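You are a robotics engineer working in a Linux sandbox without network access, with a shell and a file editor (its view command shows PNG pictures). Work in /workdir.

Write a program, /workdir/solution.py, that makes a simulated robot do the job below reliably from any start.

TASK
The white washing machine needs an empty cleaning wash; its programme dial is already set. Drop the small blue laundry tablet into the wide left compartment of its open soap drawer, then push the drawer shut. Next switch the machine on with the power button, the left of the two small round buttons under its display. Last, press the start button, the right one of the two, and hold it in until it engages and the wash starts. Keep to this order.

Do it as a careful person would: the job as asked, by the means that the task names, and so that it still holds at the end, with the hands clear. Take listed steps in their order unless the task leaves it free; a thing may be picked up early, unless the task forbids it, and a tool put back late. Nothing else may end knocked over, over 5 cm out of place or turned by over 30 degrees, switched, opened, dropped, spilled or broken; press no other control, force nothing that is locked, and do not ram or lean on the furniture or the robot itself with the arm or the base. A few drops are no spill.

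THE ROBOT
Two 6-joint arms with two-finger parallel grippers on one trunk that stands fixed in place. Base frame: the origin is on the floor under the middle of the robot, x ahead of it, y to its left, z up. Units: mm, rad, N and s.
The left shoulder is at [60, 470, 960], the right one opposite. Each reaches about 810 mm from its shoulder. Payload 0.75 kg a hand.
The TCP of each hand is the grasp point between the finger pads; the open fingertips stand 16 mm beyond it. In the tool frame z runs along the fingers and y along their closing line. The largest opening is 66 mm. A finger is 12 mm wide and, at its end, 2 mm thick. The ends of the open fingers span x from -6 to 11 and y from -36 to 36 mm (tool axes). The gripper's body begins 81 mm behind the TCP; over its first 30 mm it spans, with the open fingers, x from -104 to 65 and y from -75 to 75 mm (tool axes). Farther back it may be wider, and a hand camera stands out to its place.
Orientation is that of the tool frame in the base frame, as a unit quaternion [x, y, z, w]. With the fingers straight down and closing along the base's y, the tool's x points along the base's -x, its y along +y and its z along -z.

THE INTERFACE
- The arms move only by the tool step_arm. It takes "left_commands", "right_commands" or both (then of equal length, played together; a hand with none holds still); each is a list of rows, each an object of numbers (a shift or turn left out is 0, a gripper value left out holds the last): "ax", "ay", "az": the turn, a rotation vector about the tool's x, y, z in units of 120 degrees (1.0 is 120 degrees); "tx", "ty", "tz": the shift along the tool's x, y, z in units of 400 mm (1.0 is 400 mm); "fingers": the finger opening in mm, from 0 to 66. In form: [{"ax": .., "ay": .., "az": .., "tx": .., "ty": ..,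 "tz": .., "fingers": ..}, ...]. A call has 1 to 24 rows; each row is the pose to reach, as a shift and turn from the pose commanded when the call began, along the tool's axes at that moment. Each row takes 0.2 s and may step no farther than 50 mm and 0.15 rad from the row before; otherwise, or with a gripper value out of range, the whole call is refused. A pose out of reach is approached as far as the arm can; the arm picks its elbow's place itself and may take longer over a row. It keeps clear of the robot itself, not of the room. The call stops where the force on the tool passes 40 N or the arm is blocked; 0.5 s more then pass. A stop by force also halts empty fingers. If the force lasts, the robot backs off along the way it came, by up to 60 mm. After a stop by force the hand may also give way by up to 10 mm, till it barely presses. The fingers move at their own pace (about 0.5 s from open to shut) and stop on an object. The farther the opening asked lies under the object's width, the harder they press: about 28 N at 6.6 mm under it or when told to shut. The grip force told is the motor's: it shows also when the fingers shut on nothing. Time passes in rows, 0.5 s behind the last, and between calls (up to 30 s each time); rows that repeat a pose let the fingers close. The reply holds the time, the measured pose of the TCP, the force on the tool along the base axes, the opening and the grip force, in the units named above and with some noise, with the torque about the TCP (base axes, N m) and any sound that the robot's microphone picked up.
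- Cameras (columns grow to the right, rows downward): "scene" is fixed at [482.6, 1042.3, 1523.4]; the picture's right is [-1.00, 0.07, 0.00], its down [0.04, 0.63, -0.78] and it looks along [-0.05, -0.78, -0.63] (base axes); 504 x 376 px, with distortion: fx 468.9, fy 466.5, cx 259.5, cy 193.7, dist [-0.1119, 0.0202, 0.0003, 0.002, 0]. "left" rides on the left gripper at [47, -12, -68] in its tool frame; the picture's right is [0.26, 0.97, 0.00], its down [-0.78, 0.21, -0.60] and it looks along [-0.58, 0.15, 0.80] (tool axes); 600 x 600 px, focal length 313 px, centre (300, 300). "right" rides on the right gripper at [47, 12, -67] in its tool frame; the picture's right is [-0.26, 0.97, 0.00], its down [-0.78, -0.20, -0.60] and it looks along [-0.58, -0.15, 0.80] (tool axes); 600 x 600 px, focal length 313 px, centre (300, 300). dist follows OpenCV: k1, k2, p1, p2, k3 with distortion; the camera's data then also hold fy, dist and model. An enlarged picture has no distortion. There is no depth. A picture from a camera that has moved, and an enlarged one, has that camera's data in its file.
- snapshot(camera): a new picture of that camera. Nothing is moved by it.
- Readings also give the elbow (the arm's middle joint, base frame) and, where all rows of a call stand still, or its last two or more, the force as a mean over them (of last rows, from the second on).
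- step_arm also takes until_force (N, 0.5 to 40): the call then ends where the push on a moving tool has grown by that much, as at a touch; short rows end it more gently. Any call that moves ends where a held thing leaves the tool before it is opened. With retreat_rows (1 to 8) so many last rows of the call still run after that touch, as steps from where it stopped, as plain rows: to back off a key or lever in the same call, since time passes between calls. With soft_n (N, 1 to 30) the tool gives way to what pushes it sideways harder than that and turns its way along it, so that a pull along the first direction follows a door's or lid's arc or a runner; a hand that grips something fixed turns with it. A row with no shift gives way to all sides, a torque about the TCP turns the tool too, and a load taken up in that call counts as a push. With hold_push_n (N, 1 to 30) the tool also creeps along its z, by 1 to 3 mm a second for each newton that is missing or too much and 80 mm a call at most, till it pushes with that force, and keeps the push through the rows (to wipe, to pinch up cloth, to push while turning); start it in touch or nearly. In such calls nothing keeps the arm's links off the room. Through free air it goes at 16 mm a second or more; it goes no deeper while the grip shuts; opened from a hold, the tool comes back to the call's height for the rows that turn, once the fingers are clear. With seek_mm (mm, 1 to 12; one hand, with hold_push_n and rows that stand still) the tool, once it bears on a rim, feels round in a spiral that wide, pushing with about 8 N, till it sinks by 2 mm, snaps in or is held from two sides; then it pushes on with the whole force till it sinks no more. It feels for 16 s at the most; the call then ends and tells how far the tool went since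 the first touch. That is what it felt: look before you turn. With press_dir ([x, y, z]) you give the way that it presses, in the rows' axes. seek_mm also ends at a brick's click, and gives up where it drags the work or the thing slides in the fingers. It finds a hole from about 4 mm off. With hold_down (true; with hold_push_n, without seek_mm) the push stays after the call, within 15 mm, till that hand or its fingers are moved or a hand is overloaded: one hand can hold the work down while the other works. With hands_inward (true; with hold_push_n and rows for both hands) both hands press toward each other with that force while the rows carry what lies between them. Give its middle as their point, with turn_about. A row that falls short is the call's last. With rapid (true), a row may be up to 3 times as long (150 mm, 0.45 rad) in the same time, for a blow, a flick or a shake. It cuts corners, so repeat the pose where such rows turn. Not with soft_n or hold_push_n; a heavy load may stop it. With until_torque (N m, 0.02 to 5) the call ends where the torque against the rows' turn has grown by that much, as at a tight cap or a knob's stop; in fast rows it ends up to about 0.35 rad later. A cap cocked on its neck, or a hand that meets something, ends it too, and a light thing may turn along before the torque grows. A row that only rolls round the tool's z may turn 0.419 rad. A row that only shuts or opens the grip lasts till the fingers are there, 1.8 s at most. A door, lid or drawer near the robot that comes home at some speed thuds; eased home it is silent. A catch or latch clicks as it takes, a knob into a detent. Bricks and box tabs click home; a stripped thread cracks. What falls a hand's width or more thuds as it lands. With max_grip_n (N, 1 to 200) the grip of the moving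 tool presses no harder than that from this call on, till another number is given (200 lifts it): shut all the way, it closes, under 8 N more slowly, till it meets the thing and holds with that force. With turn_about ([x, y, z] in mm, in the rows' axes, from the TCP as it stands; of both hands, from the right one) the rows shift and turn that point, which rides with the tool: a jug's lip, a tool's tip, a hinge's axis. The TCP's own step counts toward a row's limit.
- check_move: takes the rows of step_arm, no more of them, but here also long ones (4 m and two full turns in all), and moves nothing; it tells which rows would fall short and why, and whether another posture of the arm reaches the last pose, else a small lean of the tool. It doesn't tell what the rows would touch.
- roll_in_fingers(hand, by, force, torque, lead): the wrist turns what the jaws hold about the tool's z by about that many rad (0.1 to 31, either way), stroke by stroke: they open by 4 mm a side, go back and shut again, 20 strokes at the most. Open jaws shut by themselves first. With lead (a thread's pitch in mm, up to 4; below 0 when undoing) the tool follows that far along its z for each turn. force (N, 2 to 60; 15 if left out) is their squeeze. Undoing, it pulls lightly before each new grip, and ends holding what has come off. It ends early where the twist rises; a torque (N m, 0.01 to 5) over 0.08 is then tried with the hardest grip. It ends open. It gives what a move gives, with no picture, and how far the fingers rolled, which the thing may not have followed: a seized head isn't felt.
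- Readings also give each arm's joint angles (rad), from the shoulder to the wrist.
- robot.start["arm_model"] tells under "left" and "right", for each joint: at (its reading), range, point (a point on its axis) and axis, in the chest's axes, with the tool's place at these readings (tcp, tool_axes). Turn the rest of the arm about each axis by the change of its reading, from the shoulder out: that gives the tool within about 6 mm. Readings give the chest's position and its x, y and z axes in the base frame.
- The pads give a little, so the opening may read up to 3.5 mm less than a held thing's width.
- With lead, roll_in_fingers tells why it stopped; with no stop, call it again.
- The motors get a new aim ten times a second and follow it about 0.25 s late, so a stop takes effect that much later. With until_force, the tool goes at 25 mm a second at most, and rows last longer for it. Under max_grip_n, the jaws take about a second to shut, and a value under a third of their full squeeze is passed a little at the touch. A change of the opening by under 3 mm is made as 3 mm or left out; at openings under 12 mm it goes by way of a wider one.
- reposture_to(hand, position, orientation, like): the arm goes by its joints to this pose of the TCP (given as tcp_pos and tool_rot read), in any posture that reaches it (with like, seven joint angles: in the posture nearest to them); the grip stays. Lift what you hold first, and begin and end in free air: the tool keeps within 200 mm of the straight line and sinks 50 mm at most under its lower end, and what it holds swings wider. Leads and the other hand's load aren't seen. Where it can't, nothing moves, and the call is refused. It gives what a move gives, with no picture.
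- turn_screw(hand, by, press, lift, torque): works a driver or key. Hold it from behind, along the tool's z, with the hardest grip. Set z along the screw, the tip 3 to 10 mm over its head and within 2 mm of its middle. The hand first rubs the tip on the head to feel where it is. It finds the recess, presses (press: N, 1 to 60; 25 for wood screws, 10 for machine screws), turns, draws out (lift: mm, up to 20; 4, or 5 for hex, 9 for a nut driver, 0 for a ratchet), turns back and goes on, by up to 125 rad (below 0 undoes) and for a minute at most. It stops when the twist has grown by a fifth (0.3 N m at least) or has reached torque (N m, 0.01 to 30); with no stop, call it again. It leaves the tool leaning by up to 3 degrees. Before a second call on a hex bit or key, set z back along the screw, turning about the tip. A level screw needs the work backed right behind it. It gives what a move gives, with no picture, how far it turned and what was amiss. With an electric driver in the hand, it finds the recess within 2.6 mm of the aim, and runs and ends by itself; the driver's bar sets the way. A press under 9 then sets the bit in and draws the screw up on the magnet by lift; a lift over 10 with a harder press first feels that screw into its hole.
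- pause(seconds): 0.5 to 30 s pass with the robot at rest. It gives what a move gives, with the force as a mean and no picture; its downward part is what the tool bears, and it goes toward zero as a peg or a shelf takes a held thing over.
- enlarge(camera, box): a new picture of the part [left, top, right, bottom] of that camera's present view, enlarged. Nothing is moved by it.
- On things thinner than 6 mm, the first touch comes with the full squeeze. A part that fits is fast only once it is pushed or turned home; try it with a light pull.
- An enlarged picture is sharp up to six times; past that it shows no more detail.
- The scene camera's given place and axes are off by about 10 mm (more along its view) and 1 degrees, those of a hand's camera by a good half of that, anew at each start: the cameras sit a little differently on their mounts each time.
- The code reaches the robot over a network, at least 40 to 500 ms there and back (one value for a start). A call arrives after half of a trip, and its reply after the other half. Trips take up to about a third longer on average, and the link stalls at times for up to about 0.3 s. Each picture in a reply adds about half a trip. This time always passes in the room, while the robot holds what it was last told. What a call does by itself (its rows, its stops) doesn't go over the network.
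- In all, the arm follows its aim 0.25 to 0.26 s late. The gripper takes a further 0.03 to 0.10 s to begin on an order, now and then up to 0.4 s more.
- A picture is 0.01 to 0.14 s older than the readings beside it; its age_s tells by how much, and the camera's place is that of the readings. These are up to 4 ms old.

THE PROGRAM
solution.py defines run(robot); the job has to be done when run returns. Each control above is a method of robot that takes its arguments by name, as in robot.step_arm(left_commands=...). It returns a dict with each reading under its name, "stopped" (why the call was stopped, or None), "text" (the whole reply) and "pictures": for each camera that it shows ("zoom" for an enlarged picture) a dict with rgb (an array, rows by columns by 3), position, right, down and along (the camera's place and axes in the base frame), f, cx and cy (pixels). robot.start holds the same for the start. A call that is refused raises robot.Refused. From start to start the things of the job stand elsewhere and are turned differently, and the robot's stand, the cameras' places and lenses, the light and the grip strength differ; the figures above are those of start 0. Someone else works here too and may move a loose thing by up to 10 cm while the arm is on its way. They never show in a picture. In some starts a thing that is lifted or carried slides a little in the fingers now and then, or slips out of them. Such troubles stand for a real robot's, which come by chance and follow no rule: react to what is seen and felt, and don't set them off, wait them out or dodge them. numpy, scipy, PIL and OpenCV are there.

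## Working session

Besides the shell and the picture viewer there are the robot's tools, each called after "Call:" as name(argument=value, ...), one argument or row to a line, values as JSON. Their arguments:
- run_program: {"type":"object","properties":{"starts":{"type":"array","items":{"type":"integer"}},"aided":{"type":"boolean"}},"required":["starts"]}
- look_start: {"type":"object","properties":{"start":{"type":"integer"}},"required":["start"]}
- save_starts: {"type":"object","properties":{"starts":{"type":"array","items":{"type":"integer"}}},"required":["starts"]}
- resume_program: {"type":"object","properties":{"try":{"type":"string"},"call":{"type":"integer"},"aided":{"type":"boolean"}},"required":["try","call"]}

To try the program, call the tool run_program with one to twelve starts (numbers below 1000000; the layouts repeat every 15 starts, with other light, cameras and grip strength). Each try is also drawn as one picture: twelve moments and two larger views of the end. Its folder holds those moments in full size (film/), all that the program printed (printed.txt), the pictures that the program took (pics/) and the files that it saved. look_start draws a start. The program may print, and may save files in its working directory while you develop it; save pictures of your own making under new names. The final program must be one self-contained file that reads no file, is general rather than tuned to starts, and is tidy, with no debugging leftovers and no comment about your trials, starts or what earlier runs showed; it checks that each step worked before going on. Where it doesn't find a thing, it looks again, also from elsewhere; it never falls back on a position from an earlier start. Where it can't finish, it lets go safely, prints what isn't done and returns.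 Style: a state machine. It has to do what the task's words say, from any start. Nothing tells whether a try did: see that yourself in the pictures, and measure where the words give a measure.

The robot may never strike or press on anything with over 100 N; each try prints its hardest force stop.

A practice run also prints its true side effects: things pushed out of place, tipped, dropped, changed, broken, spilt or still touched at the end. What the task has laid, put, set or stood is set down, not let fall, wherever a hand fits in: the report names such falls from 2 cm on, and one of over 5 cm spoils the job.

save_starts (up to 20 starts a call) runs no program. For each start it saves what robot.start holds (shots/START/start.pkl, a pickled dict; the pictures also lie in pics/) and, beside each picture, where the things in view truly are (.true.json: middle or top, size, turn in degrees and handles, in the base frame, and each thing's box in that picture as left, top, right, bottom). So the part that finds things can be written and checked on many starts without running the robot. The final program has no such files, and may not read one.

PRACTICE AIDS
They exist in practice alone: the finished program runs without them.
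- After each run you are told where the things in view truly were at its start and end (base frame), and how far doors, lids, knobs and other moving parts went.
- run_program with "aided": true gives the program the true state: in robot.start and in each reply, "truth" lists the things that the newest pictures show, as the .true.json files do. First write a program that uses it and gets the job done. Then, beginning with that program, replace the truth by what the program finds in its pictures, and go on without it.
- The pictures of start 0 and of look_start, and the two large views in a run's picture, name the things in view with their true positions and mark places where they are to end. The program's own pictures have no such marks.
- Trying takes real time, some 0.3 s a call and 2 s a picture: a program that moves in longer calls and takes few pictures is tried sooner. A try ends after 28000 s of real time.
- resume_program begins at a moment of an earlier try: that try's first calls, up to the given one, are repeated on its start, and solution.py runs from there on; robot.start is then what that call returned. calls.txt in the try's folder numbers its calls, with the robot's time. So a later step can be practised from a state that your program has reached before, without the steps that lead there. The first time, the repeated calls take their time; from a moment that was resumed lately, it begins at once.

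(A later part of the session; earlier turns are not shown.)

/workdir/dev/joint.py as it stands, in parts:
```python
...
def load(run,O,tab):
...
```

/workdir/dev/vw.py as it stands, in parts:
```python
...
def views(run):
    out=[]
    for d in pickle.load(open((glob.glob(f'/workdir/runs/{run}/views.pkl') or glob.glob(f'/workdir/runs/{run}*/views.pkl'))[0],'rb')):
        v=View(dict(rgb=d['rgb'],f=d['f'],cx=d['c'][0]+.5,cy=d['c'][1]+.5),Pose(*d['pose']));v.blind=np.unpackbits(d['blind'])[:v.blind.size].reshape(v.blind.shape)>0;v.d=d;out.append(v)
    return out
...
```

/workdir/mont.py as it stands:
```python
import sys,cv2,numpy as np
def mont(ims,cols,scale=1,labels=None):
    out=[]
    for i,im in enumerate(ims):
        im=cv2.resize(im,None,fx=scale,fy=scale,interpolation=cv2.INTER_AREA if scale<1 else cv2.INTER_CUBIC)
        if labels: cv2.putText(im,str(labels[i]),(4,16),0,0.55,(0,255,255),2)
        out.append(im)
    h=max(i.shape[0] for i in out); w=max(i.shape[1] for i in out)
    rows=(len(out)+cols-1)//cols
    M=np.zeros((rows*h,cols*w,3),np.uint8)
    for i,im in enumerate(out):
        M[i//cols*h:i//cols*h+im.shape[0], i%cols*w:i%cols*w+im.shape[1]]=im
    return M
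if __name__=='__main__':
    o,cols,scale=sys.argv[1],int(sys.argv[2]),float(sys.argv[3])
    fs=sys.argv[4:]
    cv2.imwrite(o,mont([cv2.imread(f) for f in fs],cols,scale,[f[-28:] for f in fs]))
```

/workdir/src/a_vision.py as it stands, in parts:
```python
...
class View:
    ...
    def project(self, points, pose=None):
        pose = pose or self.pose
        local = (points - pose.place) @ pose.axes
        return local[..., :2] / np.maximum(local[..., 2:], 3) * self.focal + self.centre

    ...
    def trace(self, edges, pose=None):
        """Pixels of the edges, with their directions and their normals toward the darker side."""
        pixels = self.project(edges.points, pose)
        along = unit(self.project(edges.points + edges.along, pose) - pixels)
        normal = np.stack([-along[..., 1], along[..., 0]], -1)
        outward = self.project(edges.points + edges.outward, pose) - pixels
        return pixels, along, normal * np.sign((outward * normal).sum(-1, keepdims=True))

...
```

Call:
run_program(
  starts=[0,1,2,5,6,8,9,11,13,10],
)

```text
start 0: the program ran to its end; ended at 179 s after 121 calls; force stops 0; side effects: none; picture: runs/013_start0/film.png
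truly, at the start (base frame, mm): laundry tablet middle [679.0, 210.0, 865.0], turned -157.0 degrees; washer soap drawer middle [537.0, 255.0, 770.0], slid to 180.0 (shut 0.0, open 200.0); washer power button middle [634.0, -80.0, 760.0], slid to -0.0 (shut 0.0, open 2.0); washer start button middle [634.0, -185.0, 760.0], slid to -0.0 (shut 0.0, open 2.0); washer program dial middle [626.0, 75.0, 776.0], turned to 45.0 degrees (shut 0.0, open 315.0); dryer program dial middle [606.0, 695.0, 776.0], turned to 0.0 degrees (shut 0.0, open 315.0); utility room door lever middle [545.0, -485.0, 950.0], turned to -0.0 degrees (shut 0.0, open 40.0)
truly, at the end (base frame, mm): washer soap drawer middle [717.0, 255.0, 770.0], slid to 0.0 (shut 0.0, open 200.0); washer power button middle [634.0, -80.0, 760.0], slid to -0.0 (shut 0.0, open 2.0); washer start button middle [634.0, -185.0, 760.0], slid to -0.0 (shut 0.0, open 2.0); utility room door lever middle [545.0, -485.0, 950.0], turned to -0.0 degrees (shut 0.0, open 40.0); washer program dial middle [626.0, 75.0, 776.0], turned to 45.0 degrees (shut 0.0, open 315.0); painter rag middle [857.0, -31.0, 851.0], its own corners [[698.0, 74.0, 851.0], [748.0, -181.0, 852.0], [1007.0, -133.0, 851.0], [956.0, 122.0, 852.0]], 100% lying open
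truly, parts that move: washer soap drawer slides from 0 (shut) to 200 (open) mm: 180 at the start, 0 to 180 on the way, 0 at the end; washer power button slides from 0 (shut) to 2 (open) mm: -0 at the start, -0 to 2 on the way, -0 at the end; washer start button slides from 0 (shut) to 2 (open) mm: -0 at the start, -0 to 2 on the way, -0 at the end; washer program dial turns from 0 (shut) to 315 (open) degrees: 45 at the start, 45 to 45 on the way, 45 at the end; dryer program dial turns from 0 (shut) to 315 (open) degrees: 0 at the start, 0 to 0 on the way, 0 at the end; utility room door lever turns from 0 (shut) to 40 (open) degrees: -0 at the start, -0 to -0 on the way, -0 at the end; dryer power button slides from 0 (shut) to 2 (open) mm: -0 at the start, -0 to -0 on the way, -0 at the end; dryer start button slides from 0 (shut) to 2 (open) mm: -0 at the start, -0 to -0 on the way, -0 at the end
The tablet is in the drawer, the drawer is shut and the wash is running.

start 1: the program ran to its end; ended at 218 s after 118 calls; force stops 0; side effects: none; picture: runs/013_start1/film.png
truly, at the start (base frame, mm): laundry tablet middle [671.0, 189.0, 865.0], turned 102.0 degrees; washer soap drawer inside top [560.0, 249.0, 741.0], turned -90.0 degrees; washer soap drawer middle [537.0, 206.0, 770.0], slid to 180.0 (shut 0.0, open 200.0); washer power button middle [634.0, -130.0, 760.0], slid to -0.0 (shut 0.0, open 2.0); washer start button middle [634.0, -235.0, 760.0], slid to -0.0 (shut 0.0, open 2.0); washer program dial middle [626.0, 25.0, 776.0], turned to 45.0 degrees (shut 0.0, open 315.0); dryer start button middle [614.0, 385.0, 760.0], slid to -0.0 (shut 0.0, open 2.0)
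truly, at the end (base frame, mm): washer soap drawer middle [717.0, 206.0, 770.0], slid to -0.0 (shut 0.0, open 200.0); utility room door lever middle [545.0, -535.0, 950.0], turned to -0.0 degrees (shut 0.0, open 40.0); washer program dial middle [626.0, 25.0, 776.0], turned to 45.0 degrees (shut 0.0, open 315.0); painter rag middle [857.0, -81.0, 851.0], its own corners [[697.0, 24.0, 851.0], [748.0, -231.0, 852.0], [1007.0, -183.0, 851.0], [956.0, 72.0, 852.0]], 100% lying open
truly, parts that move: washer soap drawer slides from 0 (shut) to 200 (open) mm: 180 at the start, -0 to 180 on the way, -0 at the end; washer power button slides from 0 (shut) to 2 (open) mm: -0 at the start, -0 to 2 on the way, -0 at the end; washer start button slides from 0 (shut) to 2 (open) mm: -0 at the start, -0 to 2 on the way, -0 at the end; washer program dial turns from 0 (shut) to 315 (open) degrees: 45 at the start, 45 to 45 on the way, 45 at the end; dryer start button slides from 0 (shut) to 2 (open) mm: -0 at the start, -0 to -0 on the way, -0 at the end; utility room door lever turns from 0 (shut) to 40 (open) degrees: -0 at the start, -0 to -0 on the way, -0 at the end; dryer program dial turns from 0 (shut) to 315 (open) degrees: 0 at the start, 0 to 0 on the way, 0 at the end; washer door turns from 0 (shut) to 130 (open) degrees: 0 at the start, 0 to 0 on the way, 0 at the end
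The tablet is in the drawer, the drawer is shut and the wash is running.

start 2: the program ran to its end; ended at 200 s after 125 calls; force stops 1, the hardest at 40 N; side effects: none; picture: runs/013_start2/film.png
truly, at the start (base frame, mm): laundry tablet middle [623.0, 62.0, 865.0], turned -109.0 degrees; washer soap drawer inside top [510.0, 249.0, 741.0], turned -90.0 degrees; washer soap drawer middle [487.0, 206.0, 770.0], slid to 180.0 (shut 0.0, open 200.0); washer power button middle [584.0, -130.0, 760.0], slid to -0.0 (shut 0.0, open 2.0); washer start button middle [584.0, -235.0, 760.0], slid to -0.0 (shut 0.0, open 2.0); washer program dial middle [576.0, 25.0, 776.0], turned to 45.0 degrees (shut 0.0, open 315.0); utility room door lever middle [495.0, -535.0, 950.0], turned to -0.0 degrees (shut 0.0, open 40.0)
truly, at the end (base frame, mm): washer soap drawer middle [667.0, 206.0, 770.0], slid to 0.0 (shut 0.0, open 200.0); utility room door lever middle [495.0, -535.0, 950.0], turned to -0.0 degrees (shut 0.0, open 40.0); washer program dial middle [576.0, 25.0, 776.0], turned to 45.0 degrees (shut 0.0, open 315.0); painter rag middle [807.0, -81.0, 851.0], its own corners [[647.0, 24.0, 851.0], [698.0, -231.0, 852.0], [957.0, -183.0, 851.0], [906.0, 72.0, 852.0]], 100% lying open; dryer start button middle [564.0, 385.0, 760.0], slid to -0.0 (shut 0.0, open 2.0)
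truly, parts that move: washer soap drawer slides from 0 (shut) to 200 (open) mm: 180 at the start, -0 to 180 on the way, 0 at the end; washer power button slides from 0 (shut) to 2 (open) mm: -0 at the start, -0 to 2 on the way, -0 at the end; washer start button slides from 0 (shut) to 2 (open) mm: -0 at the start, -0 to 2 on the way, -0 at the end; washer program dial turns from 0 (shut) to 315 (open) degrees: 45 at the start, 45 to 45 on the way, 45 at the end; utility room door lever turns from 0 (shut) to 40 (open) degrees: -0 at the start, -0 to -0 on the way, -0 at the end; dryer start button slides from 0 (shut) to 2 (open) mm: -0 at the start, -0 to -0 on the way, -0 at the end; washer door turns from 0 (shut) to 130 (open) degrees: 0 at the start, 0 to 0 on the way, 0 at the end; dryer power button slides from 0 (shut) to 2 (open) mm: -0 at the start, -0 to -0 on the way, -0 at the end
The tablet is in the drawer, the drawer is shut and the wash is running.

start 5: the program ran to its end; ended at 182 s after 113 calls; force stops 0; side effects: none; picture: runs/013_start5/film.png
truly, at the start (base frame, mm): laundry tablet middle [662.0, 123.0, 865.0], turned 143.0 degrees; washer soap drawer inside top [510.0, 249.0, 741.0], turned -90.0 degrees; washer soap drawer middle [487.0, 205.0, 770.0], slid to 180.0 (shut 0.0, open 200.0); washer power button middle [584.0, -130.0, 760.0], slid to -0.0 (shut 0.0, open 2.0); washer start button middle [584.0, -235.0, 760.0], slid to -0.0 (shut 0.0, open 2.0); washer program dial middle [576.0, 25.0, 776.0], turned to 45.0 degrees (shut 0.0, open 315.0)
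truly, at the end (base frame, mm): washer soap drawer middle [667.0, 205.0, 770.0], slid to -0.0 (shut 0.0, open 200.0); washer power button middle [584.0, -130.0, 760.0], slid to -0.0 (shut 0.0, open 2.0); washer start button middle [584.0, -235.0, 760.0], slid to -0.0 (shut 0.0, open 2.0); utility room door lever middle [495.0, -535.0, 950.0], turned to -0.0 degrees (shut 0.0, open 40.0); washer program dial middle [576.0, 25.0, 776.0], turned to 45.0 degrees (shut 0.0, open 315.0); painter rag middle [807.0, -81.0, 851.0], its own corners [[647.0, 24.0, 851.0], [698.0, -231.0, 852.0], [957.0, -183.0, 851.0], [906.0, 72.0, 852.0]], 100% lying open
truly, parts that move: washer soap drawer slides from 0 (shut) to 200 (open) mm: 180 at the start, -0 to 180 on the way, -0 at the end; washer power button slides from 0 (shut) to 2 (open) mm: -0 at the start, -0 to 2 on the way, -0 at the end; washer start button slides from 0 (shut) to 2 (open) mm: -0 at the start, -0 to 2 on the way, -0 at the end; washer program dial turns from 0 (shut) to 315 (open) degrees: 45 at the start, 45 to 45 on the way, 45 at the end; utility room door lever turns from 0 (shut) to 40 (open) degrees: -0 at the start, -0 to -0 on the way, -0 at the end; dryer start button slides from 0 (shut) to 2 (open) mm: -0 at the start, -0 to -0 on the way, -0 at the end; dryer program dial turns from 0 (shut) to 315 (open) degrees: 0 at the start, 0 to 0 on the way, 0 at the end; washer door turns from 0 (shut) to 130 (open) degrees: 0 at the start, 0 to 0 on the way, 0 at the end
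The tablet is in the drawer, the drawer is shut and the wash is running.

start 6: the program ran to its end; ended at 216 s after 129 calls; force stops 1, the hardest at 40 N; side effects: none; picture: runs/013_start6/film.png
truly, at the start (base frame, mm): laundry tablet middle [633.0, 131.0, 865.0], turned -38.0 degrees; washer soap drawer inside top [510.0, 199.0, 741.0], turned -90.0 degrees; washer soap drawer middle [487.0, 156.0, 770.0], slid to 180.0 (shut 0.0, open 200.0); washer power button middle [584.0, -180.0, 760.0], slid to -0.0 (shut 0.0, open 2.0); washer start button middle [584.0, -285.0, 760.0], slid to -0.0 (shut 0.0, open 2.0); washer program dial middle [576.0, -25.0, 776.0], turned to 45.0 degrees (shut 0.0, open 315.0)
truly, at the end (base frame, mm): washer soap drawer middle [667.0, 156.0, 770.0], slid to -0.0 (shut 0.0, open 200.0); utility room door lever middle [495.0, -585.0, 950.0], turned to -0.0 degrees (shut 0.0, open 40.0); washer program dial middle [576.0, -25.0, 776.0], turned to 45.0 degrees (shut 0.0, open 315.0); painter rag middle [807.0, -131.0, 851.0], its own corners [[647.0, -26.0, 851.0], [698.0, -281.0, 852.0], [957.0, -233.0, 851.0], [906.0, 22.0, 852.0]], 100% lying open; dryer program dial middle [556.0, 595.0, 776.0], turned to 0.0 degrees (shut 0.0, open 315.0)
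truly, parts that move: washer soap drawer slides from 0 (shut) to 200 (open) mm: 180 at the start, 0 to 180 on the way, -0 at the end; washer power button slides from 0 (shut) to 2 (open) mm: -0 at the start, -0 to 2 on the way, -0 at the end; washer start button slides from 0 (shut) to 2 (open) mm: -0 at the start, -0 to 2 on the way, -0 at the end; washer program dial turns from 0 (shut) to 315 (open) degrees: 45 at the start, 45 to 45 on the way, 45 at the end; utility room door lever turns from 0 (shut) to 40 (open) degrees: -0 at the start, -0 to -0 on the way, -0 at the end; dryer start button slides from 0 (shut) to 2 (open) mm: -0 at the start, -0 to -0 on the way, -0 at the end; dryer program dial turns from 0 (shut) to 315 (open) degrees: 0 at the start, 0 to 0 on the way, 0 at the end; washer door turns from 0 (shut) to 130 (open) degrees: 0 at the start, 0 to 0 on the way, 0 at the end
The tablet is in the drawer, the drawer is shut and the wash is running.

start 8: the program ran to its end; ended at 175 s after 119 calls; force stops 0; side effects: none; picture: runs/013_start8/film.png
truly, at the start (base frame, mm): laundry tablet middle [614.0, 60.0, 865.0], turned 167.0 degrees; washer soap drawer inside top [510.0, 199.0, 741.0], turned -90.0 degrees; washer soap drawer middle [487.0, 155.0, 770.0], slid to 180.0 (shut 0.0, open 200.0); washer power button middle [584.0, -180.0, 760.0], slid to -0.0 (shut 0.0, open 2.0); washer start button middle [584.0, -285.0, 760.0], slid to -0.0 (shut 0.0, open 2.0); washer program dial middle [576.0, -25.0, 776.0], turned to 45.0 degrees (shut 0.0, open 315.0); dryer start button middle [564.0, 335.0, 760.0], slid to -0.0 (shut 0.0, open 2.0); rubber mixing bowl middle [729.0, 150.0, 893.0], turned -90.0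 degrees
truly, at the end (base frame, mm): washer soap drawer middle [667.0, 155.0, 770.0], slid to 0.0 (shut 0.0, open 200.0); utility room door lever middle [495.0, -585.0, 950.0], turned to -0.0 degrees (shut 0.0, open 40.0); washer program dial middle [576.0, -25.0, 776.0], turned to 45.0 degrees (shut 0.0, open 315.0); painter rag middle [807.0, -131.0, 851.0], its own corners [[647.0, -26.0, 851.0], [698.0, -281.0, 852.0], [957.0, -233.0, 851.0], [906.0, 22.0, 852.0]], 100% lying open
truly, parts that move: washer soap drawer slides from 0 (shut) to 200 (open) mm: 180 at the start, 0 to 180 on the way, 0 at the end; washer power button slides from 0 (shut) to 2 (open) mm: -0 at the start, -0 to 1.6 on the way, -0 at the end; washer start button slides from 0 (shut) to 2 (open) mm: -0 at the start, -0 to 2 on the way, -0 at the end; washer program dial turns from 0 (shut) to 315 (open) degrees: 45 at the start, 45 to 45 on the way, 45 at the end; dryer start button slides from 0 (shut) to 2 (open) mm: -0 at the start, -0 to -0 on the way, -0 at the end; utility room door lever turns from 0 (shut) to 40 (open) degrees: -0 at the start, -0 to -0 on the way, -0 at the end; washer door turns from 0 (shut) to 130 (open) degrees: 0 at the start, 0 to 0 on the way, 0 at the end; dryer power button slides from 0 (shut) to 2 (open) mm: -0 at the start, -0 to -0 on the way, -0 at the end
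The tablet is in the drawer, the drawer is shut and the wash is running.

start 9: the program ran to its end; ended at 131 s after 81 calls; force stops 0; side effects: none; picture: runs/013_start9/film.png
truly, at the start (base frame, mm): laundry tablet middle [681.0, 162.0, 865.0], turned 35.0 degrees; washer soap drawer inside top [560.0, 299.0, 741.0], turned -90.0 degrees; washer soap drawer middle [537.0, 255.0, 770.0], slid to 180.0 (shut 0.0, open 200.0); washer power button middle [634.0, -80.0, 760.0], slid to -0.0 (shut 0.0, open 2.0); washer start button middle [634.0, -185.0, 760.0], slid to -0.0 (shut 0.0, open 2.0); washer program dial middle [626.0, 75.0, 776.0], turned to 45.0 degrees (shut 0.0, open 315.0); utility room door lever middle [545.0, -485.0, 950.0], turned to -0.0 degrees (shut 0.0, open 40.0)
truly, at the end (base frame, mm): washer soap drawer middle [717.0, 255.0, 770.0], slid to 0.0 (shut 0.0, open 200.0); washer power button middle [634.0, -80.0, 760.0], slid to -0.0 (shut 0.0, open 2.0); washer start button middle [634.0, -185.0, 760.0], slid to -0.0 (shut 0.0, open 2.0); utility room door lever middle [545.0, -485.0, 950.0], turned to -0.0 degrees (shut 0.0, open 40.0); washer program dial middle [626.0, 75.0, 776.0], turned to 45.0 degrees (shut 0.0, open 315.0); painter rag middle [857.0, -31.0, 851.0], its own corners [[698.0, 74.0, 851.0], [748.0, -181.0, 852.0], [1007.0, -133.0, 851.0], [956.0, 122.0, 852.0]], 100% lying open; dryer start button middle [614.0, 435.0, 760.0], slid to -0.0 (shut 0.0, open 2.0)
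truly, parts that move: washer soap drawer slides from 0 (shut) to 200 (open) mm: 180 at the start, -0 to 180 on the way, 0 at the end; washer power button slides from 0 (shut) to 2 (open) mm: -0 at the start, -0 to 1.5 on the way, -0 at the end; washer start button slides from 0 (shut) to 2 (open) mm: -0 at the start, -0 to 2 on the way, -0 at the end; washer program dial turns from 0 (shut) to 315 (open) degrees: 45 at the start, 45 to 45 on the way, 45 at the end; utility room door lever turns from 0 (shut) to 40 (open) degrees: -0 at the start, -0 to -0 on the way, -0 at the end; dryer start button slides from 0 (shut) to 2 (open) mm: -0 at the start, -0 to -0 on the way, -0 at the end; dryer program dial turns from 0 (shut) to 315 (open) degrees: 0 at the start, 0 to 0 on the way, 0 at the end; washer door turns from 0 (shut) to 130 (open) degrees: 0 at the start, 0 to 0 on the way, 0 at the end
The tablet is in the drawer, the drawer is shut and the wash is running.

start 11: the program ran to its end; ended at 131 s after 89 calls; force stops 0; side effects: none; picture: runs/013_start11/film.png
truly, at the start (base frame, mm): laundry tablet middle [608.0, 138.0, 865.0], turned -71.0 degrees; washer soap drawer inside top [510.0, 249.0, 741.0], turned -90.0 degrees; washer soap drawer middle [487.0, 206.0, 770.0], slid to 180.0 (shut 0.0, open 200.0); washer power button middle [584.0, -130.0, 760.0], slid to -0.0 (shut 0.0, open 2.0); washer start button middle [584.0, -235.0, 760.0], slid to -0.0 (shut 0.0, open 2.0); washer program dial middle [576.0, 25.0, 776.0], turned to 45.0 degrees (shut 0.0, open 315.0); rubber mixing bowl middle [720.0, 200.0, 893.0], turned -90.0 degrees
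truly, at the end (base frame, mm): washer soap drawer middle [667.0, 206.0, 770.0], slid to 0.0 (shut 0.0, open 200.0); utility room door lever middle [495.0, -535.0, 950.0], turned to -0.0 degrees (shut 0.0, open 40.0); washer program dial middle [576.0, 25.0, 776.0], turned to 45.0 degrees (shut 0.0, open 315.0); dryer start button middle [564.0, 385.0, 760.0], slid to -0.0 (shut 0.0, open 2.0); painter rag middle [807.0, -81.0, 851.0], its own corners [[647.0, 24.0, 851.0], [698.0, -231.0, 852.0], [957.0, -183.0, 851.0], [906.0, 72.0, 852.0]], 100% lying open
truly, parts that move: washer soap drawer slides from 0 (shut) to 200 (open) mm: 180 at the start, -0 to 180 on the way, 0 at the end; washer power button slides from 0 (shut) to 2 (open) mm: -0 at the start, -0 to 2 on the way, -0 at the end; washer start button slides from 0 (shut) to 2 (open) mm: -0 at the start, -0 to 2 on the way, -0 at the end; washer program dial turns from 0 (shut) to 315 (open) degrees: 45 at the start, 45 to 45 on the way, 45 at the end; utility room door lever turns from 0 (shut) to 40 (open) degrees: -0 at the start, -0 to -0 on the way, -0 at the end; dryer start button slides from 0 (shut) to 2 (open) mm: -0 at the start, -0 to -0 on the way, -0 at the end; dryer program dial turns from 0 (shut) to 315 (open) degrees: 0 at the start, 0 to 0 on the way, 0 at the end; washer door turns from 0 (shut) to 130 (open) degrees: 0 at the start, 0 to 0 on the way, 0 at the end
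The tablet is in the drawer, the drawer is shut and the wash is running.

start 13: the program ran to its end; ended at 174 s after 124 calls; force stops 0; side effects: none; picture: runs/013_start13/film.png
truly, at the start (base frame, mm): laundry tablet middle [631.0, 142.0, 865.0], turned 88.0 degrees; washer soap drawer middle [487.0, 205.0, 770.0], slid to 180.0 (shut 0.0, open 200.0); washer power button middle [584.0, -130.0, 760.0], slid to -0.0 (shut 0.0, open 2.0); washer start button middle [584.0, -235.0, 760.0], slid to -0.0 (shut 0.0, open 2.0); dryer program dial middle [556.0, 645.0, 776.0], turned to 0.0 degrees (shut 0.0, open 315.0)
truly, at the end (base frame, mm): washer soap drawer middle [667.0, 205.0, 770.0], slid to -0.0 (shut 0.0, open 200.0); washer power button middle [584.0, -130.0, 760.0], slid to -0.0 (shut 0.0, open 2.0); washer start button middle [584.0, -235.0, 760.0], slid to -0.0 (shut 0.0, open 2.0); utility room door lever middle [495.0, -535.0, 950.0], turned to -0.0 degrees (shut 0.0, open 40.0); washer program dial middle [576.0, 25.0, 776.0], turned to 45.0 degrees (shut 0.0, open 315.0); painter rag middle [807.0, -81.0, 851.0], its own corners [[647.0, 24.0, 851.0], [698.0, -231.0, 852.0], [957.0, -183.0, 851.0], [906.0, 72.0, 852.0]], 100% lying open; dryer program dial middle [556.0, 645.0, 776.0], turned to 0.0 degrees (shut 0.0, open 315.0)
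truly, parts that move: washer soap drawer slides from 0 (shut) to 200 (open) mm: 180 at the start, -0 to 180 on the way, -0 at the end; washer power button slides from 0 (shut) to 2 (open) mm: -0 at the start, -0 to 2 on the way, -0 at the end; washer start button slides from 0 (shut) to 2 (open) mm: -0 at the start, -0 to 2 on the way, -0 at the end; dryer program dial turns from 0 (shut) to 315 (open) degrees: 0 at the start, 0 to 0 on the way, 0 at the end; utility room door lever turns from 0 (shut) to 40 (open) degrees: -0 at the start, -0 to -0 on the way, -0 at the end; washer program dial turns from 0 (shut) to 315 (open) degrees: 45 at the start, 45 to 45 on the way, 45 at the end; washer door turns from 0 (shut) to 130 (open) degrees: 0 at the start, 0 to 0 on the way, 0 at the end; dryer start button slides from 0 (shut) to 2 (open) mm: -0 at the start, -0 to -0 on the way, -0 at the end
The tablet is in the drawer, the drawer is shut and the wash is running.

start 10: the program ran to its end; ended at 139 s after 99 calls; force stops 0; side effects: none; picture: runs/013_start10/film.png
truly, at the start (base frame, mm): laundry tablet middle [609.0, 83.0, 865.0], turned -148.0 degrees; washer soap drawer middle [487.0, 156.0, 770.0], slid to 180.0 (shut 0.0, open 200.0); washer power button middle [584.0, -180.0, 760.0], slid to -0.0 (shut 0.0, open 2.0); washer start button middle [584.0, -285.0, 760.0], slid to -0.0 (shut 0.0, open 2.0); dryer program dial middle [556.0, 595.0, 776.0], turned to 0.0 degrees (shut 0.0, open 315.0); dryer water tank middle [638.0, 778.0, 768.0], slid to 0.0 (shut 0.0, open 200.0); shop towel middle [737.0, 728.0, 853.0], its own corners [[614.0, 854.0, 853.0], [610.0, 615.0, 854.0], [851.0, 608.0, 853.0], [856.0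, 847.0, 853.0]], 100% lying open; dryer power button middle [564.0, 440.0, 760.0], slid to -0.0 (shut 0.0, open 2.0)
truly, at the end (base frame, mm): washer soap drawer middle [667.0, 156.0, 770.0], slid to 0.0 (shut 0.0, open 200.0); washer program dial middle [576.0, -25.0, 776.0], turned to 45.0 degrees (shut 0.0, open 315.0); dryer program dial middle [556.0, 595.0, 776.0], turned to 0.0 degrees (shut 0.0, open 315.0); painter rag middle [807.0, -131.0, 851.0], its own corners [[647.0, -26.0, 851.0], [698.0, -281.0, 852.0], [957.0, -233.0, 851.0], [906.0, 22.0, 852.0]], 100% lying open
truly, parts that move: washer soap drawer slides from 0 (shut) to 200 (open) mm: 180 at the start, 0 to 180 on the way, 0 at the end; washer power button slides from 0 (shut) to 2 (open) mm: -0 at the start, -0 to 2 on the way, -0 at the end; washer start button slides from 0 (shut) to 2 (open) mm: -0 at the start, -0 to 2 on the way, -0 at the end; dryer program dial turns from 0 (shut) to 315 (open) degrees: 0 at the start, 0 to 0 on the way, 0 at the end; dryer water tank slides from 0 (shut) to 200 (open) mm: 0 at the start, 0 to 0 on the way, 0 at the end; dryer power button slides from 0 (shut) to 2 (open) mm: -0 at the start, -0 to -0 on the way, -0 at the end; washer program dial turns from 0 (shut) to 315 (open) degrees: 45 at the start, 45 to 45 on the way, 45 at the end; dryer start button slides from 0 (shut) to 2 (open) mm: -0 at the start, -0 to -0 on the way, -0 at the end
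The tablet is in the drawer, the drawer is shut and the wash is running.
```

```bash
cd /workdir; python3 dev/sm.py 013 | sed 's/ the force on the tool passed its limit /F/g'; cat > dev/t9.py <<'E'
import sys;sys.path.insert(0,'/workdir/dev')
from vw import *
ims=[];lab=[]
for run in sorted((r.split('/')[-1] for r in glob.glob(f'/workdir/runs/{sys.argv[1]}*')),key=lambda r:int(r.split('start')[1])):
    V=[v for v in views(run) if 'targs' in v.d and v.d['targs'][2]<800]
    if V:
        v=V[-1];im=v.rgb[...,::-1].copy()
        if v.d['tab'] is not None:cv2.circle(im,tuple(v.project(v.d['tab']).astype(int)),40,(0,0,255),2)
        ims.append(im[:420]);lab.append(run[9:])
cv2.imwrite('/workdir/tmp/m.png',mont(ims,4,.55,lab))
E
python3 dev/t9.py 013
```

```text
013_start0 39,135 LOOK_ 40,136 LINE_ PICK 42,130,863 39,130,864 40,130,863 EMUL OOR OOR EMULE PICK OOR 94,49,863 OOR 94,53,858 102,55,864 CARRY DROP CHECK -86,224 SHUT_ <click> PRESS <click> PRESS <click> d0.074
013_start1 31,163 LOOK_ 32,165 LINE_ PICK 38,166,865 39,167,864 38,168,864 EMUL EMULE PICK 35,258,863 PICK 38,255,865 39,258,863 36,259,863 CARRY DROP CHECK -85,242 SHUT_ <click> PRESS <click> PRESS <click> d0.182
013_start2 33,37 LOOK_ None LINE_ PICK 35,37,868 34,37,867 34,37,867 EMUL EMULE PICK SEARC OOR OOR 51,132 PICK 53,136,861 54,136,860 53,136,860 CARRY DROP CHECK -83,244 SHUT_ STOP(F) <click> PRESS <click> PRESS <click> d0.067
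013_start5 73,96 LOOK_ None LINE_ PICK 85,108,867 86,110,865 83,110,867 EMUL EMULE PICK 39,39,866 PICK 39,38,866 39,39,867 38,39,867 CARRY DROP CHECK -85,247 SHUT_ <click> PRESS <click> PRESS <click> d0.072
013_start6 44,155 LOOK_ 44,156 LINE_ PICK 51,157,857 49,154,858 47,152,858 EMUL CARRY SLIPP LOST SEARC OOR OOR 35,198 PICK 43,198,857 41,197,857 41,197,857 CARRY DROP CHECK -88,247 SHUT_ STOP(F) <click> s0.5 PRESS <click> PRESS <click> d0.072
013_start8 26,83 LOOK_ None LINE_ PICK 27,88,870 28,88,869 28,89,869 EMUL CARRY SLIPP LOST SEARC OOR OOR OOR OOR OOR OOR OOR 22,93 PICK 139,81,848 OOR OOR OOR 31,95,856 OOR PICK 14,94,862 18,101,861 19,101,860 CARRY DROP CHECK -86,245 SHUT_ <click> PRESS <click> PRESS <click> d0.075
013_start9 41,87 LOOK_ 42,88 LINE_ PICK 47,89,860 46,88,860 45,87,861 EMUL CARRY <thud> SLIPP LOST CHECK -81,234 SHUT_ <click> s0.3 PRESS <click> PRESS <click> d0.077
013_start10 21,113 LOOK_ 20,109 LINE_ PICK 20,108,854 21,106,855 21,106,856 EMUL CARRY SLIPP LOST SEARC None OOR OOR OOR OOR None OOR None OOR None None CHECK NOFIT -51,228 SHUT_ <click> PRESS <click> PRESS <click> d0.074
013_start11 18,114 LOOK_ 20,114 LINE_ PICK 18,98,859 20,103,858 20,108,860 EMUL CARRY <thud> SLIPP LOST CHECK -86,248 SHUT_ <click> PRESS <click> PRESS <click> d0.073
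013_start13 43,116 LOOK_ 43,118 LINE_ PICK 38,115,867 37,113,865 37,114,864 EMUL OOR OOR EMULE PICK OOR OOR 110,56,864 PICK OOR 109,58,864 108,51,868 OOR OOR OOR 112,53,865 CARRY DROP CHECK -84,225 SHUT_ <click> PRESS <click> PRESS <click> d0.077
```

View /workdir/tmp/m.png

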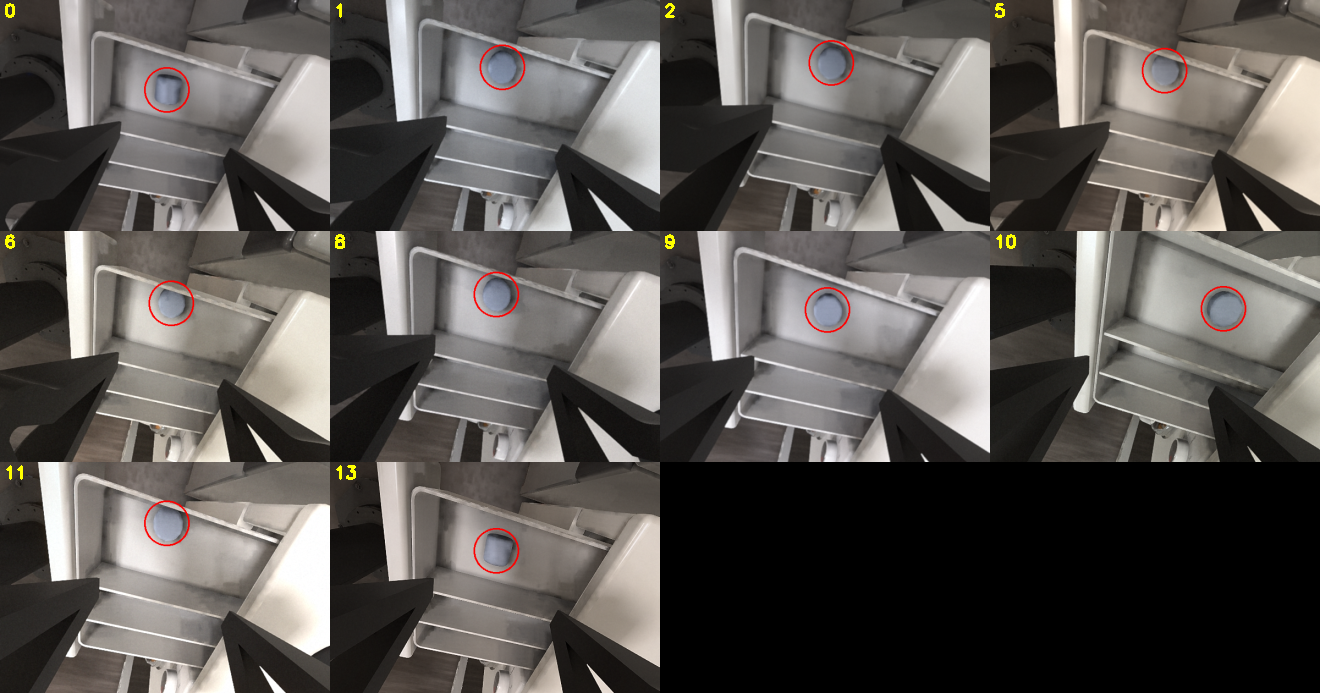

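```bash
cd /workdir; awk '/STATE lost/{f=1} /STATE carry/{if(f)exit} f' runs/013_start8/trace.txt | cut -c1-110 | head -40; python3 - <<'E'
import sys,json,re,glob;sys.path.insert(0,'/workdir/dev')
import numpy as np
np.set_printoptions(precision=1,suppress=True)
TR={}
for s in range(15):
    T={t['name']:t for t in json.load(open(glob.glob(f'/workdir/shots/{s}/pics/*scene*.true.json')[0]))['things']}
    h=np.array(T['washer soap drawer']['handles'][0]);TR[s]=np.array(T['laundry tablet']['centre'])-np.r_[h[:2]-(-204,185),0]
A=[];B=[]
num=lambda l:np.array(re.findall(r'-?[\d.]+',l[l.rindex('['):]),float)
for r in sorted(glob.glob('runs/01[23]*')):
    if '90001' in r:continue
    L=open(r+'/trace.txt').read().split('\n');i=L.index('STATE line_up');c=num(next(l for l in L[i:] if l.startswith('  fit (')))
    g=[num(l) for l in L if l.startswith('  ranged')][2];e=g-TR[int(r.split('start')[1])%15];A.append(e);B.append(e+c[:3]);print(r[5:],e,e+c[:3],c[3:])
print(np.sqrt(np.mean(np.square(A),0)),np.sqrt(np.mean(np.square(B),0)))
E
```

```text
STATE lost
  #22 step l t=33.8 n=4 d=60.0 [ 24.8  93.3 967.3] F [-5.6  3.5 -9. ] op 65.8 0.1  
STATE search
  #23 step l t=35.1 n=5 d=157.4 [ -13.3  121.6 1097.1] F [-15.3   9.9  -6.2] op 65.8 0.0  left hand out of rea
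  #24 step l t=35.9 n=3 d=20.2 [ -14.8  122.6 1091.8] F [-11.6   9.4  -5.6] op 65.8 0.1  left hand out of reac
  #25 step l t=36.9 n=2 d=23.7 [ -16.3  123.8 1087.3] F [-7.   5.2 -3.2] op 65.8 0.1  left hand out of reach, 
  #26 step l t=37.8 n=2 d=27.0 [ -14.4  122.7 1079.6] F [ 4.7 -4.2 -0.9] op 65.8 0.1  left hand out of reach, 
  #27 step l t=38.6 n=2 d=35.0 [ -16.4  124.2 1087.4] F [-6.6  5.4 -4. ] op 65.8 0.0  left hand out of reach, 
  #28 step l t=39.5 n=2 d=26.8 [ -17.8  125.2 1091.2] F [-8.6  6.1 -5.5] op 65.8 0.0  left hand out of reach, 
  #29 step l t=40.4 n=2 d=22.6 [ -17.7  125.3 1091.3] F [-7.   5.4 -4.7] op 65.8 0.0  left hand out of reach, 
  fit (97, 0.82, 180.5) [-2.7  3.5 -7.3  0.3  0.5  0.9]
  tablet [ 22.  93. 865.]
STATE pick
  #31 step l t=43.2 n=4 d=92.0 [ -77.2  169.6 1018.5] F [ 15.4 -12.8   3.1] op 65.8 0.1  
  tablet [111.  89. 865.]
  ranged [139.   80.6 847.6]
  #33 step l t=45.9 n=7 d=178.1 [ 39.6 136.6 932.2] F [-17.7   6.2   4.4] op 65.8 0.0  left hand out of reach,
  #34 step l t=46.8 n=3 d=30.2 [ 42.9 136.4 929.7] F [-18.4   6.2   4.5] op 65.8 0.1  left hand out of reach, 
  #35 step l t=47.7 n=2 d=26.3 [ 44.1 135.8 927.6] F [-15.9   5.2   4.5] op 65.8 0.1  left hand out of reach, 
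  tablet [ 44.   83.  847.6]
  ranged [ 31.2  95.1 855.7]
  #37 step l t=49.3 n=6 d=110.0 [ 42.8 136.9 923.3] F [13.3 -2.3 -2. ] op 65.8 0.0  left hand out of reach, ap
  #38 step l t=51.5 n=6 d=111.0 [-36.2 188.3 974.6] F [ 14.3 -12.6  -1.8] op 65.8 0.0  
STATE pick
  #39 step l t=53.1 n=4 d=56.8 [ -78.3  179.7 1005.7] F [-1.3  0.8 -9.6] op 65.8 0.0  
  tablet [ 19.   90.  855.7]
  ranged [ 13.6  94.4 862.3]
  #41 step l t=55.3 n=4 d=76.9 [-38.2 132.5 978.8] F [-17.9  13.2  -5.3] op 65.8 0.1  
  #42 step l t=56.4 n=2 d=20.9 [-37.8 132.6 961.6] F [-8.6  6.9  0.3] op 65.8 0.1  
  tablet [ 17.  101.  862.3]
  ranged [ 17.9 100.8 860.7]
  #44 step l t=58.7 n=4 d=68.5 [ -6.8 117.4 900.2] F [-14.9  12.2   2.1] op 65.8 0.1  
  tablet [ 20.  100.  860.7]
  ranged [ 19.  101.3 860.5]
  #46 step l t=61.0 n=4 d=44.2 [ 19.3  99.  869.7] F [-23.3  17.    0.6] op 65.8 0.0  
  #47 step l t=62.5 n=3 d=0.0 [ 20.7  99.6 870.3] F [-9.2  6.8  2.2] op 30.1 33.0  
  #48 step l t=63.9 n=4 d=41.7 [ 14.4 104.5 883.8] F [ 16.6 -11.5  -5.8] op 30.1 33.1  
012_start1234 [ 4.8 12.8  5.9] [-1.4  7.5  5.1] [ 0.5  0.3 -0.3]
012_start123456 [-1.1  3.2 -5.1] [-5.4 -1.1 -4.1] [ 1.1 -1.1  0.3]
012_start18 [-16.7 -22.6  -2.3] [-13.7 -11.   -0.8] [-2.3 -0.2  0.5]
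012_start27 [-0.7 -1.4 -3.3] [-5.5 -5.4 -3.5] [ 0.7 -1.1  0.4]
012_start424242 [-1.6 -2.4 -4.3] [-4.9 -4.9 -3.8] [ 0.5 -0.8  0.4]
012_start50007 [ 0.  -0.9 -5.7] [-1.2 -5.7 -4.3] [ 0.3 -0.1  0.4]
012_start777777 [-0.9 -8.  -6.1] [-8.8 -6.7 -6.6] [-0.3 -1.5  0.3]
013_start0 [-3.2 -5.5 -1.6] [-4.4 -8.7 -1.1] [ 0.3 -0.2  1. ]
013_start1 [ 2.7  4.3 -1.3] [1.8 2.9 0.3] [ 0.5  0.7 -0.4]
013_start10 [-2.  -1.8 -9.5] [ -1.5  -6.2 -10.7] [ 0.9 -1.4  0.3]
013_start11 [-2.1 -4.7 -5. ] [-2.6 -7.3 -4.4] [ 0.4 -0.3  0.4]
013_start13 [-8.4 -3.2 -1. ] [ -7.4 -10.4   1.2] [0.8 0.3 1.2]
013_start2 [-2.6 -0.1  1.7] [-6.4 -4.   2.8] [ 0.  -0.4  0.2]
013_start5 [ 6.6 11.9  1.6] [6.4 9.5 2.6] [ 0.5  0.6 -0.7]
013_start6 [-0.1 -3.5 -6.9] [ 1.4 -4.1 -5. ] [ 0.4 -0.1  0.1]
013_start8 [0.1 4.3 3.9] [-2.1 -0.1  5.1] [ 0.5 -0.2 -0.2]
013_start9 [ 0.1  0.4 -4.1] [-1.2 -3.6 -3.4] [ 0.5 -0.1  0.1]
[5.2 7.7 4.7] [5.6 6.5 4.5]
```

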